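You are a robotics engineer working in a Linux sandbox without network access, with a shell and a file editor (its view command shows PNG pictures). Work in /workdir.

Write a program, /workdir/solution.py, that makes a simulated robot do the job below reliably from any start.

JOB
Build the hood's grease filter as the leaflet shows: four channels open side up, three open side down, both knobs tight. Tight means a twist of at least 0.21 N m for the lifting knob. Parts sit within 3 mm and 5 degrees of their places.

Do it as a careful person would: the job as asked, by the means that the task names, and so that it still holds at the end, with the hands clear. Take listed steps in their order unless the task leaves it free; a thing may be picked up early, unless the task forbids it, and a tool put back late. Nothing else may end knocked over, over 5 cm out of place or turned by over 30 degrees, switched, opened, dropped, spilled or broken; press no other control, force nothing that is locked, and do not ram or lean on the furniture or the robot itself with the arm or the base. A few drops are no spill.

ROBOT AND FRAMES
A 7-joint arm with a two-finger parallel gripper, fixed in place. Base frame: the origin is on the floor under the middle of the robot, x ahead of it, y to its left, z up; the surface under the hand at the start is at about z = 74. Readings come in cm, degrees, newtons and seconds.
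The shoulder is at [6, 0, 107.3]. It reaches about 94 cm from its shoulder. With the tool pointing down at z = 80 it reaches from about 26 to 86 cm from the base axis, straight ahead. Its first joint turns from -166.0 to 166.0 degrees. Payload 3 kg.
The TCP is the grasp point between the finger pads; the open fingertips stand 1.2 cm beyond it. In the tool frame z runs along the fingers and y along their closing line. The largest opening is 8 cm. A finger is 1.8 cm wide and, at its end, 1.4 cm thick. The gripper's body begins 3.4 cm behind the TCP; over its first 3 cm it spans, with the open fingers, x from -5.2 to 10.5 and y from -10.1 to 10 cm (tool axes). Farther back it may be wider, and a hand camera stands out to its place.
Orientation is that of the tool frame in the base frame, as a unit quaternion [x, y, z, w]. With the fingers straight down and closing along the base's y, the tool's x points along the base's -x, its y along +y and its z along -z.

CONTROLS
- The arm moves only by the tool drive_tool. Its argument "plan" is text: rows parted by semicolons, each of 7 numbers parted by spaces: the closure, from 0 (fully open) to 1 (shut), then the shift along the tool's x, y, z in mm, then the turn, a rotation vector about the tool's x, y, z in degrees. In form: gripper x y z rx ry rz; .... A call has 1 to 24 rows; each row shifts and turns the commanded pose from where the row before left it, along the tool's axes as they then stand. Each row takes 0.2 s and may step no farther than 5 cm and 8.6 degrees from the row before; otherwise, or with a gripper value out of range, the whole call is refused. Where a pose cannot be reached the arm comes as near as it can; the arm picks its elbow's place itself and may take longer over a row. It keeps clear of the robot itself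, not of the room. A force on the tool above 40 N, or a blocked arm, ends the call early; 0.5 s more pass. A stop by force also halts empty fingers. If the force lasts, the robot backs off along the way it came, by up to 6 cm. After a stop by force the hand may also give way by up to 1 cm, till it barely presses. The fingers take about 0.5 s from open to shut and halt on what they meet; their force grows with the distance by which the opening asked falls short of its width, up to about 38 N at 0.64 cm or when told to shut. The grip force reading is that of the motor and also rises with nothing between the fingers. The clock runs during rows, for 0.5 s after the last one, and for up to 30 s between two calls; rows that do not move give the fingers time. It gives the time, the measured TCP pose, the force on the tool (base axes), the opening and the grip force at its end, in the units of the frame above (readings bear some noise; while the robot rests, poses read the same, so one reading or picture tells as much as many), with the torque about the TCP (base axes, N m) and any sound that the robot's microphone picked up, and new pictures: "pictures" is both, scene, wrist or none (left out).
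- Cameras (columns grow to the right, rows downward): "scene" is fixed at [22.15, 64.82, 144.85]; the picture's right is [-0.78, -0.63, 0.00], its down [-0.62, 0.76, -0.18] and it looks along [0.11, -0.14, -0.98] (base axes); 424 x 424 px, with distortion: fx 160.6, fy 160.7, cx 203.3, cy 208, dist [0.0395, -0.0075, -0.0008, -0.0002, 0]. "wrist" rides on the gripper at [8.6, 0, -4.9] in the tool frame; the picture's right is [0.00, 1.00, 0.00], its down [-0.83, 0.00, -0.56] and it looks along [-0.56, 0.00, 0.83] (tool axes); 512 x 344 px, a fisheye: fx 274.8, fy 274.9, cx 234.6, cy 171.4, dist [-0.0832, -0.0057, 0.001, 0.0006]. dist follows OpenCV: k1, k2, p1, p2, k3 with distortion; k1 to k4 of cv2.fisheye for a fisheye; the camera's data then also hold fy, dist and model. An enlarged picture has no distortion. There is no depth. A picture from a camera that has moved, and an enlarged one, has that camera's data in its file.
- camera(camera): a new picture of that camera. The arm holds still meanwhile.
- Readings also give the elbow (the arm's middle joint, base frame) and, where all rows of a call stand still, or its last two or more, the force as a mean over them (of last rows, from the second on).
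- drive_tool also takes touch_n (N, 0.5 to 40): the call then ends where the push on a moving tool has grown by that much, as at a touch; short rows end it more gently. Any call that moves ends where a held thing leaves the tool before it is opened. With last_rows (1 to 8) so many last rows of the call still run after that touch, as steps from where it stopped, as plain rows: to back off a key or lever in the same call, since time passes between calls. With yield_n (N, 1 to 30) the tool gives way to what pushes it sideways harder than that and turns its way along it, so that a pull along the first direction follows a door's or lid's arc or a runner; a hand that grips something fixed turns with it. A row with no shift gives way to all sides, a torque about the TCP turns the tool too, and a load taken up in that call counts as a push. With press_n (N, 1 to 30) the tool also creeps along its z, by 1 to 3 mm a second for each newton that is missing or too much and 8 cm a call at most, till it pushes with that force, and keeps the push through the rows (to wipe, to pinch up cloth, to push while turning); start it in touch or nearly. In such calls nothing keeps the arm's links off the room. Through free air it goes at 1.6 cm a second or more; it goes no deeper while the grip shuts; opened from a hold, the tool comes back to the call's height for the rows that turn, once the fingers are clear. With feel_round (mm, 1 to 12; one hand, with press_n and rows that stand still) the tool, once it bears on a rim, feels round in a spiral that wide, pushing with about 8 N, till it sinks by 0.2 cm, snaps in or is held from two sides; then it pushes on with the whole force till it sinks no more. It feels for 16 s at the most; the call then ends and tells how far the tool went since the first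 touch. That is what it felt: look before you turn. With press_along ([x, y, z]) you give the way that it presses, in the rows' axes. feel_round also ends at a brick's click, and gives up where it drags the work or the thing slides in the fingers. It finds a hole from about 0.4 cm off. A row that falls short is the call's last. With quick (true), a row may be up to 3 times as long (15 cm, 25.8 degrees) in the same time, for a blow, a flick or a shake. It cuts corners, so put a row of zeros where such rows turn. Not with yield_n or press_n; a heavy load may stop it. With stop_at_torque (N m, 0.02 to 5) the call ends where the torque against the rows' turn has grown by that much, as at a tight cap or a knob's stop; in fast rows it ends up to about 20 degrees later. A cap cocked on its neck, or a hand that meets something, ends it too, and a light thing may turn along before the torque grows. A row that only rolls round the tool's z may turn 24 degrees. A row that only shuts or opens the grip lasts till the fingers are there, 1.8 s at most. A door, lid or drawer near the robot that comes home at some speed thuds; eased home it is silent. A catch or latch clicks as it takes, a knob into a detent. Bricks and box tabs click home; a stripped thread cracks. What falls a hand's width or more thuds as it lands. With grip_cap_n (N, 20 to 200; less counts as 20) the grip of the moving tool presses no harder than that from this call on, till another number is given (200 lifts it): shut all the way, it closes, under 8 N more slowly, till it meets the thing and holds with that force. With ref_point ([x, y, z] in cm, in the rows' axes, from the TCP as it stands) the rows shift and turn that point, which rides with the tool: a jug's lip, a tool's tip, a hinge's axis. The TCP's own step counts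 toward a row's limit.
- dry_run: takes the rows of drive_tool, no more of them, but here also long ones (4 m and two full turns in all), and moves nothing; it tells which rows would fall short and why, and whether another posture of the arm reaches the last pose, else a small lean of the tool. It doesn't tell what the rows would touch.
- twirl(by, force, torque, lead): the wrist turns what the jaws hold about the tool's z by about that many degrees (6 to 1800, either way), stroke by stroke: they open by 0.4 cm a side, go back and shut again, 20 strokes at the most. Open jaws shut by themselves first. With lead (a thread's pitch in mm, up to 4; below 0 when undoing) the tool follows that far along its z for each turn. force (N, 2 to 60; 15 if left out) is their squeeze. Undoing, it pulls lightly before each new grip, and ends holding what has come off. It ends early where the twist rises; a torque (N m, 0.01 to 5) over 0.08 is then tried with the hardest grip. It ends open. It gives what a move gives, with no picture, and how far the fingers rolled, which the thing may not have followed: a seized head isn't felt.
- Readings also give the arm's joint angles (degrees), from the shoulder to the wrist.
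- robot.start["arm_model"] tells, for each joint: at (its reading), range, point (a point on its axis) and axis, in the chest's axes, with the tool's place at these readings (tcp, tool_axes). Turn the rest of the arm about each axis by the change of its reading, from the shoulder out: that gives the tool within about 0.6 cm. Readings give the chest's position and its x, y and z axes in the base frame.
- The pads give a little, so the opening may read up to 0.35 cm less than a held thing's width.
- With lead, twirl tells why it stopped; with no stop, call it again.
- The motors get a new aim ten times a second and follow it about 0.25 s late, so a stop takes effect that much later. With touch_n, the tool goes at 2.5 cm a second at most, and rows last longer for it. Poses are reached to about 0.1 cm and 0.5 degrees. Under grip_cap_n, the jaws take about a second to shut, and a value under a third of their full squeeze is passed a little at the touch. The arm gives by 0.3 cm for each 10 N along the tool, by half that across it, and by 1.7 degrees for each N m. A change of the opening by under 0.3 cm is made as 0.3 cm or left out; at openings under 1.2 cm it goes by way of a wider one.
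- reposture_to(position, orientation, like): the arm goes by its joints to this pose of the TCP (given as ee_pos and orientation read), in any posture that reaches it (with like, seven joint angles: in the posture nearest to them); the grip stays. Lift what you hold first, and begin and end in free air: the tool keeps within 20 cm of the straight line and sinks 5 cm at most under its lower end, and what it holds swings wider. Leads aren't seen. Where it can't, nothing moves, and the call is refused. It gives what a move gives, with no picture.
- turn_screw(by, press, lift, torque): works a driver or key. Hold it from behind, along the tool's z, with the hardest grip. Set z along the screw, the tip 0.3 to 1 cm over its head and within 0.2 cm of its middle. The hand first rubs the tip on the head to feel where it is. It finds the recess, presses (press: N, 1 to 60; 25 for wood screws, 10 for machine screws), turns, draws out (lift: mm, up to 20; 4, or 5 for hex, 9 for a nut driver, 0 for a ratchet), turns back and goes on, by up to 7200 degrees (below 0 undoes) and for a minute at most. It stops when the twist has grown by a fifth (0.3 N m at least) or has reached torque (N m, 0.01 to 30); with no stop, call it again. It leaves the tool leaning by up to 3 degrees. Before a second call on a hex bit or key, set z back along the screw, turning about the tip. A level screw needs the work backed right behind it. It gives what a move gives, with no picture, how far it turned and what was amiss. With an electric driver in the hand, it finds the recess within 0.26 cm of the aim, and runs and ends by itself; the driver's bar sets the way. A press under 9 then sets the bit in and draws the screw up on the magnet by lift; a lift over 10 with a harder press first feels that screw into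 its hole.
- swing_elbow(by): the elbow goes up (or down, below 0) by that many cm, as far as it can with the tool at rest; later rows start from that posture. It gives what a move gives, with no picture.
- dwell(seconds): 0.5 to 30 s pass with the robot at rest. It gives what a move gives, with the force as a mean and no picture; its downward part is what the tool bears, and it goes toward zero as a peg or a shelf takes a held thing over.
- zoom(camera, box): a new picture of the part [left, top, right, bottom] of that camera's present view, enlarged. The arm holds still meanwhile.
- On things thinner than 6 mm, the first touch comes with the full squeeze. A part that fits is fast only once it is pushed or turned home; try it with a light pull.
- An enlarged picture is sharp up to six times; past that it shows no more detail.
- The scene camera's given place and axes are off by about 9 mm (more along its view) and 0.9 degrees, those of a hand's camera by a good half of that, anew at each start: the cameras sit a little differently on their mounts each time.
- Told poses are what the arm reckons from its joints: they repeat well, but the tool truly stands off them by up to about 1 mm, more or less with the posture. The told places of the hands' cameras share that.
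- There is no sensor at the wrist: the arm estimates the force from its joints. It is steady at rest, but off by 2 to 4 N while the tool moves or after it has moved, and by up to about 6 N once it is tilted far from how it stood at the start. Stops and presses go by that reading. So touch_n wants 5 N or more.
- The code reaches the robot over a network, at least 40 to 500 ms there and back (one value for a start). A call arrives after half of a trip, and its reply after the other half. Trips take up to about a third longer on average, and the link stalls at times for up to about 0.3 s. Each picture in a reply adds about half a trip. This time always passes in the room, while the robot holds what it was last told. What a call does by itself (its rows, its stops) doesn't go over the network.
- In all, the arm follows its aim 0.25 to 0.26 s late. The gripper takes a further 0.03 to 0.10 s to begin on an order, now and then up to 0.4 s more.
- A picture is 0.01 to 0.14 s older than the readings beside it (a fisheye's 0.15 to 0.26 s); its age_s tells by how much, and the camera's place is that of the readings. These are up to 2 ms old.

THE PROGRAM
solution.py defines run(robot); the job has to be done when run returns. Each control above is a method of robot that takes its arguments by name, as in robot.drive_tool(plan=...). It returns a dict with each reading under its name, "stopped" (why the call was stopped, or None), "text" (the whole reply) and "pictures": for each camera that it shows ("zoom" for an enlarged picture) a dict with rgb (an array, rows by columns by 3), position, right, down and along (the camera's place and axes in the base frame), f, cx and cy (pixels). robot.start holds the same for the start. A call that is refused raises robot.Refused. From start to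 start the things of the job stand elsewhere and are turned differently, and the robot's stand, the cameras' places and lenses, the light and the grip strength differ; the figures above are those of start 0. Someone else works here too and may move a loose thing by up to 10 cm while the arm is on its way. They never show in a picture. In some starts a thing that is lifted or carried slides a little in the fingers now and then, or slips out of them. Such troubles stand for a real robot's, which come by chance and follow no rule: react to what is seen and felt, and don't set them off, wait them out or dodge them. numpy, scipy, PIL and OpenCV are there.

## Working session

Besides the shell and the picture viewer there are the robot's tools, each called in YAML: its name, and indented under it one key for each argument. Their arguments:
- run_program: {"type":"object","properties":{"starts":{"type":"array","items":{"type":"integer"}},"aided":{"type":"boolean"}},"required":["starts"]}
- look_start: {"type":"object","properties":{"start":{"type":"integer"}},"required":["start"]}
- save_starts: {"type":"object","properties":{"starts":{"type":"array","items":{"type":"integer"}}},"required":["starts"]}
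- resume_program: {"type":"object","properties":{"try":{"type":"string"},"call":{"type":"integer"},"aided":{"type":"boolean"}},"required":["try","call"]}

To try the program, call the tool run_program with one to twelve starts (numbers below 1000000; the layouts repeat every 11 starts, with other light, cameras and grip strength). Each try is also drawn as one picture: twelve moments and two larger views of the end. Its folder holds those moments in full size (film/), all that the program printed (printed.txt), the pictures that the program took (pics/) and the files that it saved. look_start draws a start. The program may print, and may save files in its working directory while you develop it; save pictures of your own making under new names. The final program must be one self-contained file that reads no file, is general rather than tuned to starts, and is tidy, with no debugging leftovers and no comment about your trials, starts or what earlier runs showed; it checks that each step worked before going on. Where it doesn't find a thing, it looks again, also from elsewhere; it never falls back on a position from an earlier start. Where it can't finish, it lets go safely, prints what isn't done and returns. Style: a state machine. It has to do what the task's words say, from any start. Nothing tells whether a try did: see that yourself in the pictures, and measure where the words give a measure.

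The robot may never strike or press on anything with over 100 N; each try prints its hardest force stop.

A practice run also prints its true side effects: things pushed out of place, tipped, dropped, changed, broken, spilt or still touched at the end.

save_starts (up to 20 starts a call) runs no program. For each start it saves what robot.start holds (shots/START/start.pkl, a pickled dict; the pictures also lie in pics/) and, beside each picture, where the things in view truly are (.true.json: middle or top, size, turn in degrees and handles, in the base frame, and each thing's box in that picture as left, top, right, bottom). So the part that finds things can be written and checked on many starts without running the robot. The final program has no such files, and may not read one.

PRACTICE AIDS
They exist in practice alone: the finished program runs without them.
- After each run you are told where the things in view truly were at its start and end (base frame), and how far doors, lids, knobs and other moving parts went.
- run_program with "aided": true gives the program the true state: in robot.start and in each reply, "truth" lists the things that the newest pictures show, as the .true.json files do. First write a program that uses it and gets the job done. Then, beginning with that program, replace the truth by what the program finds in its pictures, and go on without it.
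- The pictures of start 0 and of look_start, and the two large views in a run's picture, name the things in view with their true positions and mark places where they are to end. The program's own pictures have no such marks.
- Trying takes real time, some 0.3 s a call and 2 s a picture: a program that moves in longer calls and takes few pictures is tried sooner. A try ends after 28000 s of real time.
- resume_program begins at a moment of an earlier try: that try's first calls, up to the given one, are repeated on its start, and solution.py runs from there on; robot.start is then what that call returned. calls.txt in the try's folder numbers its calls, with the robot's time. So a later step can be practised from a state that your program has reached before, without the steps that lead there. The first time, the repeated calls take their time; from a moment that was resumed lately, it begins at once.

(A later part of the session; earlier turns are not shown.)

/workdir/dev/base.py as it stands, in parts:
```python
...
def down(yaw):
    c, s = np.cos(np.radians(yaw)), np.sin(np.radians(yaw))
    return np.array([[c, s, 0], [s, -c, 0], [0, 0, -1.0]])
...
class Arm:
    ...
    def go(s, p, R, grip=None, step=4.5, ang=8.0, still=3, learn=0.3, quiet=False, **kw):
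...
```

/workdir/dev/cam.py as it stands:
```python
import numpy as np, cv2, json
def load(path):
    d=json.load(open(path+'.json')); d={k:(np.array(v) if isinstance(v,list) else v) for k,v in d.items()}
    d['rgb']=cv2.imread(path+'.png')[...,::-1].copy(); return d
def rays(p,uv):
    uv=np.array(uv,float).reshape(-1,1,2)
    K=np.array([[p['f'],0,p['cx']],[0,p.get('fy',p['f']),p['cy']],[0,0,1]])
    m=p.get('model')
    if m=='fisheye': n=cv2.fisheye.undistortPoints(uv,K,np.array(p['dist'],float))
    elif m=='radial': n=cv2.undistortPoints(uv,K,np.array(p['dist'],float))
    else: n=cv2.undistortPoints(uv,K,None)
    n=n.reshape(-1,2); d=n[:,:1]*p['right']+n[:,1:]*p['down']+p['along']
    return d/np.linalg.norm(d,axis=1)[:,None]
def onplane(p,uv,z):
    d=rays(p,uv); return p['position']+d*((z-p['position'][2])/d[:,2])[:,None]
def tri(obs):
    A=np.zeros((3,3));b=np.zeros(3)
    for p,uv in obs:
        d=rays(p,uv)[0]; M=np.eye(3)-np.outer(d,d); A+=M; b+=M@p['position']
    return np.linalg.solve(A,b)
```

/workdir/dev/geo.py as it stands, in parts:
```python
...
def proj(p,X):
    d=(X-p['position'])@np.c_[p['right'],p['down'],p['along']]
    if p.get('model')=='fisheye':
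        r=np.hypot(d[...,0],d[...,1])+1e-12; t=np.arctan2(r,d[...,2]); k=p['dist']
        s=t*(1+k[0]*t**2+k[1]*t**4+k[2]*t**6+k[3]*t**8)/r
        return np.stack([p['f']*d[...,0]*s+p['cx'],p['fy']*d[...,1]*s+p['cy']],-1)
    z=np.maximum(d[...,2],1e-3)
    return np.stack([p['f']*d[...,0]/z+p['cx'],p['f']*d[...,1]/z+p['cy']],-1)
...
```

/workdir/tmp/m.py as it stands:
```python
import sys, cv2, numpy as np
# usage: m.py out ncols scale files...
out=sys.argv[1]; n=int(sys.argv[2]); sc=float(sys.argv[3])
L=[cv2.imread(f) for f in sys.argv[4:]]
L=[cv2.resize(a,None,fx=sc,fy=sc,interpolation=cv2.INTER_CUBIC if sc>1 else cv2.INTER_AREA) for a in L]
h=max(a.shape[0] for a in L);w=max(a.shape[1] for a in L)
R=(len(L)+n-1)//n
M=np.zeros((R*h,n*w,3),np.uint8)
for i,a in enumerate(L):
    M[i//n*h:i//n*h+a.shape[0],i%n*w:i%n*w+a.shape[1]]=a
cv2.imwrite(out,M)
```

```bash
cd /workdir && cat > dev/ex5b.py <<'EOF'
def run(robot):
    a = Arm(robot)
    u = lambda d: np.array([np.cos(np.radians(d)), np.sin(np.radians(d))])
    S = np.array([6., 0])
    az = lambda p: np.degrees(np.arctan2(p[1], p[0] - 6))
    data = dict(start=robot.start, survey=[], cal=[])
    a0 = az(a.p); a.grip = 0
    def arc(to, **kw):
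        cur = az(a.ap); n = int(np.ceil(abs(to - cur) / 25)) or 1
        for k in range(1, n + 1):
            t = cur + (to - cur) * k / n
            if k < n: a.go([*(S + 36 * u(t)), 103], down(t + 180), still=0, quiet=True)
            else: return a.go([*(S + 36 * u(t)), 103], down(t + 180), quiet=True, **kw)
    angles = [-50, -25, 0, 25, 50, 75, 100]
    if abs(angles[0] - a0) > abs(angles[-1] - a0): angles = angles[::-1]
    for t in angles: data['survey'].append(arc(t, pictures='wrist'))
    pickle.dump(data, open('data.pkl', 'wb'))
EOF
cat dev/base.py dev/ex5b.py > solution.py; ls runs/008_start11; python3 - <<'EOF'
import pickle,numpy as np
for i in range(11):
    d=pickle.load(open(f'/workdir/shots/{i}/start.pkl','rb')); p=d['pictures']['wrist']
    from scipy.spatial.transform import Rotation as Rot
    R=Rot.from_quat(d['orientation']).as_matrix()
    print(i,p['rgb'].shape,round(p['f'],1),p['cx'],p['cy'],p['dist'],(R.T@(np.array(p['position'])-d['ee_pos'])).round(2),(R.T@p['along']).round(3),d['ee_pos'])
EOF
```

```text
calls.txt
data.pkl
film
film.png
pics
printed.txt
solution.py
0 (344, 512, 3) 274.8 234.6 171.4 [-0.0832 -0.0057  0.001   0.0006] [ 8.57  0.05 -4.84] [-0.563  0.     0.827] [17.21, 34.51, 103.32]
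1 (344, 512, 3) 274.8 234.6 171.4 [-0.0832 -0.0057  0.001   0.0006] [ 8.48 -0.03 -4.81] [-0.561 -0.     0.828] [49.15, 23.81, 102.99]
2 (344, 512, 3) 274.8 234.6 171.4 [-0.0832 -0.0057  0.001   0.0006] [ 8.54  0.   -4.79] [-0.563 -0.     0.826] [48.96, 4.88, 106.09]
3 (344, 512, 3) 274.8 234.6 171.4 [-0.0832 -0.0057  0.001   0.0006] [ 8.65  0.06 -4.85] [-0.562  0.     0.827] [44.02, 20.44, 103.64]
4 (344, 512, 3) 274.8 234.6 171.4 [-0.0832 -0.0057  0.001   0.0006] [ 8.55 -0.   -4.83] [-0.564  0.     0.826] [39.18, 30.61, 105.66]
5 (344, 512, 3) 274.8 234.6 171.4 [-0.0832 -0.0057  0.001   0.0006] [ 8.66  0.07 -4.84] [-0.563 -0.     0.826] [35.17, 42.38, 99.42]
6 (344, 512, 3) 274.8 234.6 171.4 [-0.0832 -0.0057  0.001   0.0006] [ 8.66  0.04 -4.84] [-0.564 -0.001  0.826] [43.77, 33.97, 108.25]
7 (344, 512, 3) 274.8 234.6 171.4 [-0.0832 -0.0057  0.001   0.0006] [ 8.52  0.01 -4.84] [-0.562  0.001  0.827] [13.79, 41.61, 107.22]
8 (344, 512, 3) 274.8 234.6 171.4 [-0.0832 -0.0057  0.001   0.0006] [ 8.6   0.08 -4.83] [-0.562 -0.001  0.828] [45.15, 19.34, 106.41]
9 (344, 512, 3) 274.8 234.6 171.4 [-0.0832 -0.0057  0.001   0.0006] [ 8.63 -0.09 -4.85] [-0.562 -0.     0.827] [37.45, -3.16, 108.99]
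10 (344, 512, 3) 274.8 234.6 171.4 [-0.0832 -0.0057  0.001   0.0006] [ 8.52 -0.04 -4.82] [-0.561  0.     0.828] [41.76, 15.33, 100.56]
```

run_program:
  starts: [14,15,16,18,19,21]
  aided: true

```text
start 14: the program ran to its end; ended at 18 s after 11 calls; force stops 0; side effects: none; picture: runs/009_start14/film.png
truly, at the start (base frame, cm): 
truly, at the end (base frame, cm):

start 15: the program ran to its end; ended at 18 s after 10 calls; force stops 0; side effects: none; picture: runs/009_start15/film.png
truly, at the start (base frame, cm): 
truly, at the end (base frame, cm):

start 16: the program ran to its end; ended at 17 s after 8 calls; force stops 0; side effects: none; picture: runs/009_start16/film.png
truly, at the start (base frame, cm): 
truly, at the end (base frame, cm):

start 18: the program ran to its end; ended at 20 s after 11 calls; force stops 0; side effects: none; picture: runs/009_start18/film.png
truly, at the start (base frame, cm): 
truly, at the end (base frame, cm):

start 19: the program ran to its end; ended at 20 s after 14 calls; force stops 0; side effects: none; picture: runs/009_start19/film.png
truly, at the start (base frame, cm): 
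truly, at the end (base frame, cm):

start 21: the program ran to its end; ended at 20 s after 10 calls; force stops 0; side effects: none; picture: runs/009_start21/film.png
truly, at the start (base frame, cm): 
truly, at the end (base frame, cm):
```

```bash
cd /workdir && python3 - <<'EOF'
import pickle,numpy as np
from scipy.spatial.transform import Rotation as Rot
np.set_printoptions(suppress=True,linewidth=200)
for r in ('008_start11','008_start13'):
    D=pickle.load(open(f'/workdir/runs/{r}/data.pkl','rb'))
    for d in [D['start']]+D['survey']+D['cal']:
        p=d['pictures']['wrist']
        R=Rot.from_quat(d['orientation']).as_matrix()
        print((R.T@(np.array(p['position'])-d['ee_pos'])).round(2),(R.T@p['along']).round(3),(R.T@p['right']).round(3),p.get('age_s'),p['f'],p['cx'])
    print(p.keys())
EOF
P=runs/008_start11/pics; python3 tmp/m.py tmp/a.png 4 1 $P/0*_wrist.png
```

```text
[ 8.51 -0.01 -4.81] [-0.562  0.     0.827] [0.001 1.    0.   ] 0.196 274.8 234.6
[ 8.49  0.01 -4.78] [-0.562 -0.     0.827] [-0.  1. -0.] 0.183 274.8 234.6
[ 8.53 -0.01 -4.83] [-0.563 -0.001  0.827] [0.    1.    0.001] 0.204 274.8 234.6
[ 8.52 -0.05 -4.82] [-0.562  0.001  0.827] [ 0.001  1.    -0.001] 0.19 274.8 234.6
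[ 8.58 -0.14 -4.8 ] [-0.562  0.001  0.827] [ 0.001  1.    -0.   ] 0.208 274.8 234.6
[ 8.59 -0.06 -4.81] [-0.562 -0.001  0.827] [-0.002  1.     0.   ] 0.204 274.8 234.6
[ 8.64 -0.09 -4.83] [-0.562  0.001  0.827] [-0.     1.    -0.002] 0.182 274.8 234.6
[ 8.56 -0.11 -4.81] [-0.562  0.003  0.827] [ 0.002  1.    -0.002] 0.208 274.8 234.6
[ 8.5   0.08 -4.81] [-0.562 -0.001  0.827] [0.001 1.    0.001] 0.202 274.8 234.6
[ 8.53 -0.03 -4.83] [-0.562 -0.     0.827] [-0.001  1.    -0.   ] 0.211 274.8 234.6
[ 8.69 -0.06 -4.8 ] [-0.563  0.001  0.826] [-0.     1.    -0.002] 0.194 274.8 234.6
[ 8.65  0.09 -4.81] [-0.563 -0.001  0.827] [-0.     1.     0.001] 0.178 274.8 234.6
[ 8.71  0.03 -4.81] [-0.561  0.     0.828] [0.001 1.    0.   ] 0.197 274.8 234.6
[ 8.63 -0.1  -4.81] [-0.562  0.001  0.827] [ 0.001  1.    -0.   ] 0.184 274.8 234.6
dict_keys(['position', 'right', 'down', 'along', 'f', 'cx', 'cy', 'fy', 'dist', 'model', 'age_s', 'rgb'])
[ 8.6   0.1  -4.84] [-0.562 -0.001  0.827] [-0.001  1.    -0.   ] 0.199 274.8 234.6
[ 8.71  0.04 -4.86] [-0.561 -0.     0.827] [-0.002  1.    -0.001] 0.185 274.8 234.6
[ 8.69  0.03 -4.8 ] [-0.563  0.     0.826] [-0.     1.    -0.001] 0.179 274.8 234.6
[ 8.65  0.09 -4.82] [-0.562 -0.002  0.827] [-0.002  1.     0.001] 0.173 274.8 234.6
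[ 8.62  0.1  -4.82] [-0.562 -0.001  0.827] [0.    1.    0.001] 0.201 274.8 234.6
[ 8.54  0.11 -4.82] [-0.563 -0.001  0.827] [-0.001  1.     0.001] 0.169 274.8 234.6
[ 8.54  0.07 -4.82] [-0.563 -0.     0.827] [-0.001  1.     0.   ] 0.181 274.8 234.6
[ 8.52  0.02 -4.85] [-0.562 -0.     0.827] [-0.001  1.    -0.001] 0.175 274.8 234.6
[ 8.58  0.1  -4.82] [-0.563 -0.     0.827] [-0.002  1.    -0.001] 0.194 274.8 234.6
[ 8.71  0.01 -4.83] [-0.561 -0.     0.828] [-0.001  1.    -0.001] 0.171 274.8 234.6
[ 8.66  0.07 -4.83] [-0.563  0.     0.827] [-0.     1.    -0.001] 0.182 274.8 234.6
[ 8.5  -0.   -4.83] [-0.562 -0.001  0.827] [-0.001  1.     0.   ] 0.201 274.8 234.6
[ 8.56 -0.11 -4.83] [-0.561  0.001  0.827] [-0.001  1.    -0.002] 0.188 274.8 234.6
[ 8.53 -0.08 -4.83] [-0.562 -0.001  0.827] [-0.001  1.    -0.   ] 0.199 274.8 234.6
[ 8.55  0.05 -4.81] [-0.563 -0.001  0.827] [-0.001  1.    -0.   ] 0.169 274.8 234.6
dict_keys(['position', 'right', 'down', 'along', 'f', 'cx', 'cy', 'fy', 'dist', 'model', 'age_s', 'rgb'])
```

View /workdir/tmp/a.png

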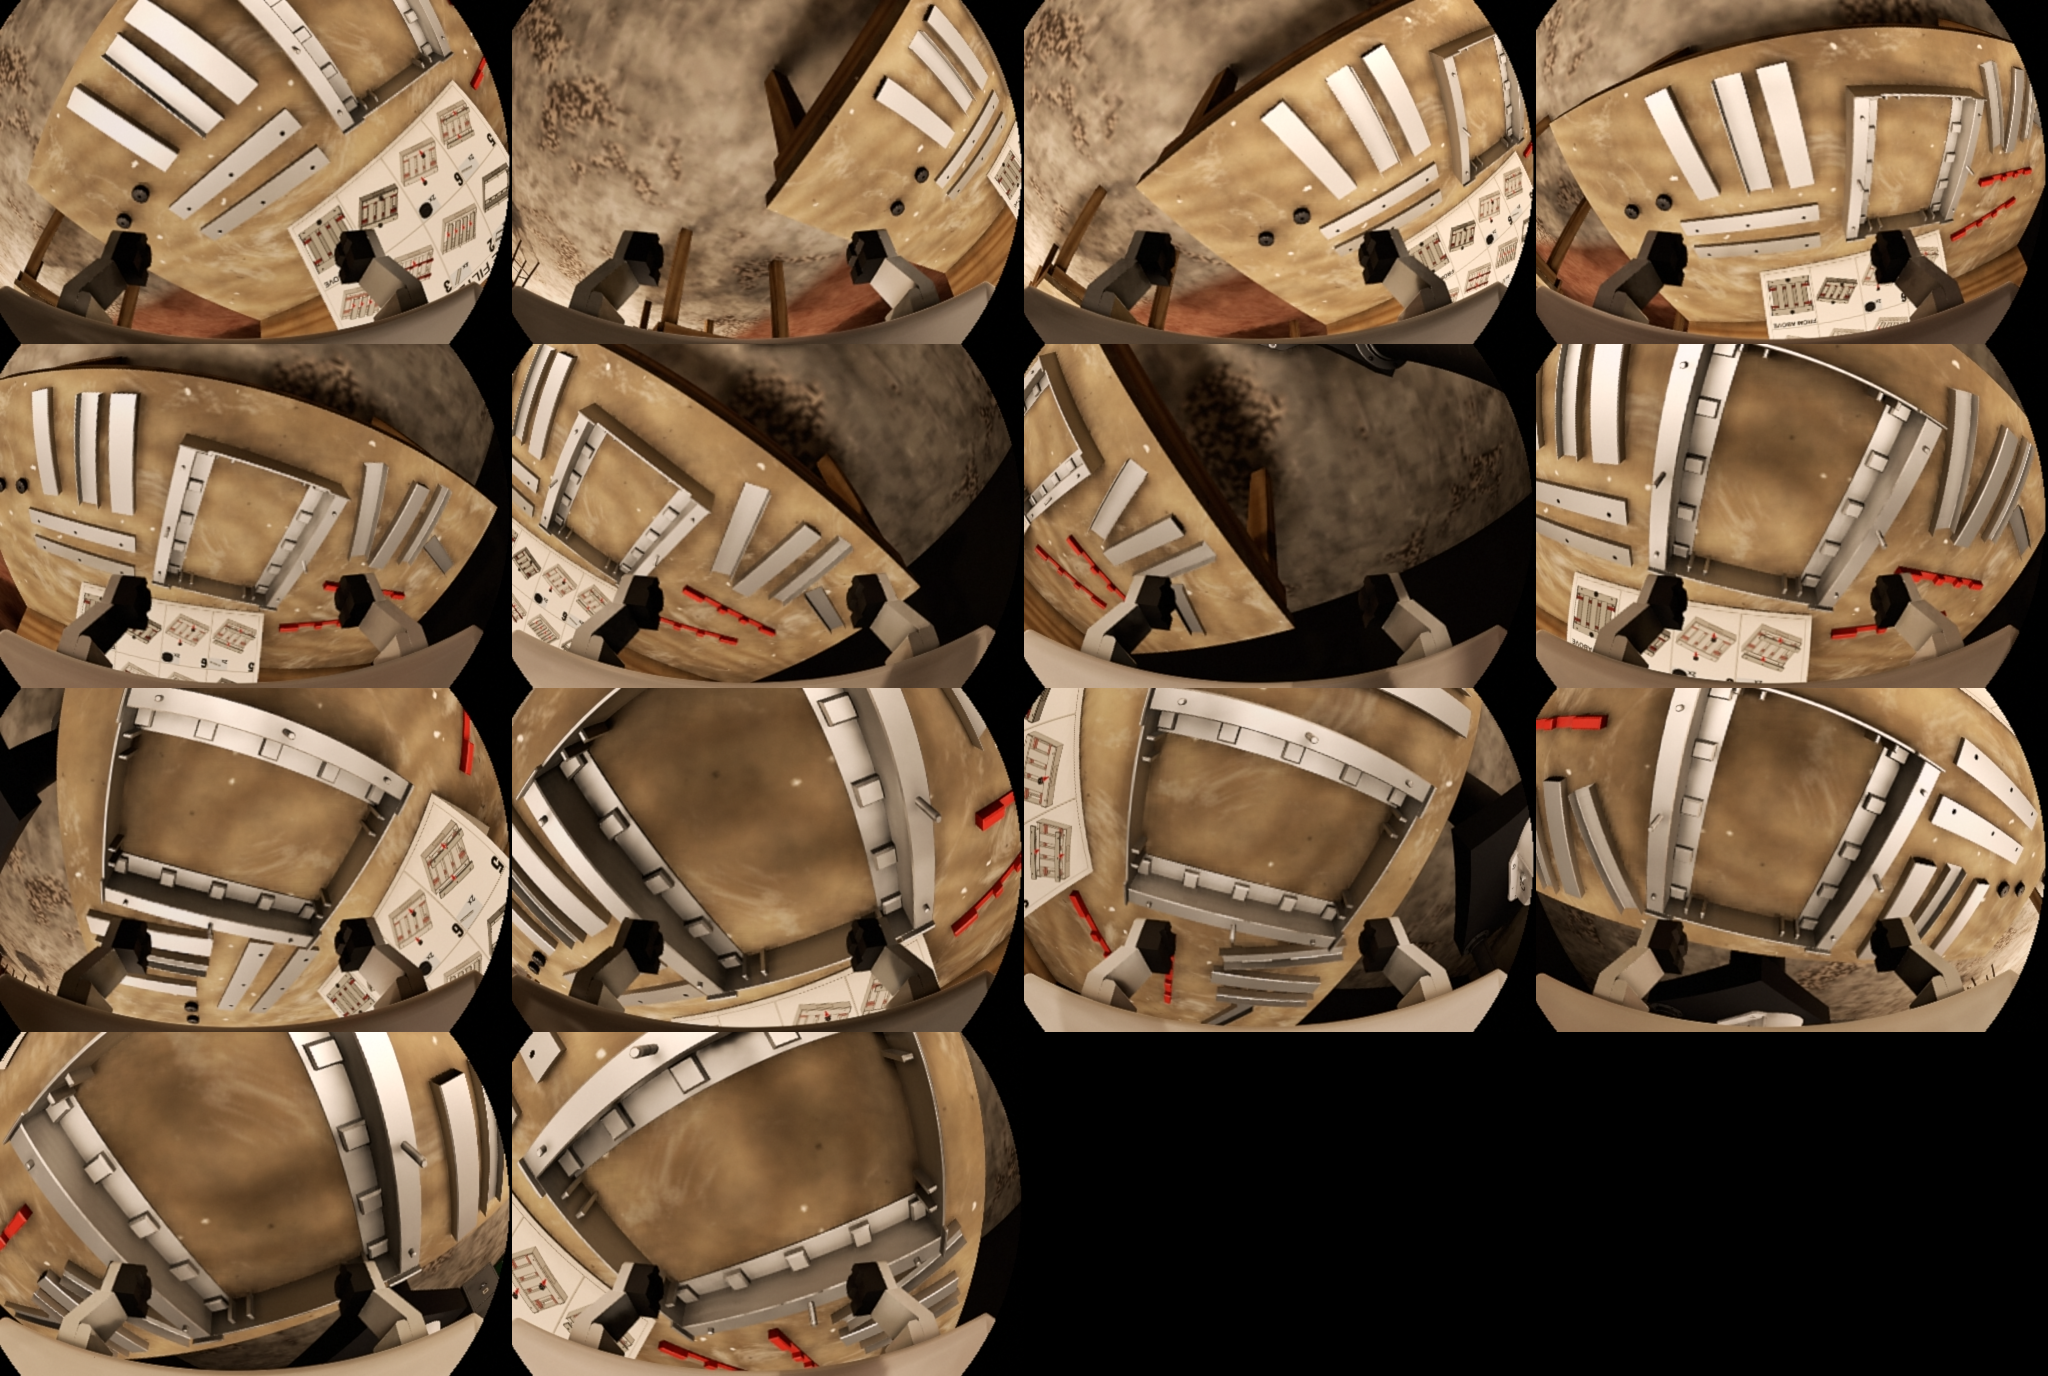

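```bash
mkdir -p /workdir/src && cd /workdir && cat > dev/t1.py <<'EOF'
import pickle,glob,sys,numpy as np,cv2
sys.path.insert(0,'dev')
from geo import *
out=[]
for r in sys.argv[1:]:
    D=pickle.load(open(glob.glob(f'runs/00[89]_start{r}/data.pkl')[0],'rb'))
    xs=np.arange(-25,105,.2); ys=np.arange(100,-60,-.2); X,Y=np.meshgrid(xs,ys); W=np.dstack([X,Y,X*0+75.2])
    acc=np.zeros(X.shape+(3,)); ws=np.zeros(X.shape)
    for d in D['survey']:
        p=d['pictures']['wrist']; uv=proj(p,W).astype(np.float32)
        m=np.zeros((344,512),np.float32); cv2.circle(m,(235,171),268,1,-1); m[290:]=0; m[225:,40:160]=0; m[225:,310:430]=0
        w=cv2.remap(m,uv[...,0],uv[...,1],1)*np.linalg.norm(W-p['position'],axis=2)**-12*((W-p['position'])@p['along']>0)
        acc+=cv2.remap(p['rgb'],uv[...,0],uv[...,1],1)*w[...,None]; ws+=w
    im=acc/(ws[...,None]+1e-40)
    R,G,B=im.transpose(2,0,1)
    sel=(np.hypot(X-6,Y)<80)&(np.hypot(X-6,Y)>40)&(R>70)&(B<.7*R)&(G>.6*R)
    k=np.median(B[sel]/R[sel]); kg=np.median(G[sel]/R[sel]); print(r,k,kg,np.median(R[sel]),np.percentile(B[sel]/R[sel],[5,25,75,95]))
    m=np.clip((B-k*R)/(R+10)/(1-k),0,1)*255
    out.append(np.vstack([im[...,::-1],np.dstack([m]*3)]).astype(np.uint8))
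cv2.imwrite('tmp/a.png',np.hstack(out))
EOF
python3 dev/t1.py 11 16 19
```

```text
11 0.556616200485521 0.7889399174079856 163.503210494835 [0.46710055 0.50913614 0.60518683 0.66433566]
16 0.6090909090909091 0.8348824671511508 158.14090714005096 [0.52099584 0.56387033 0.64754962 0.68825206]
19 0.5917507556330868 0.8193101745777952 164.2794588235625 [0.51678703 0.552283   0.633329   0.6809709 ]
```

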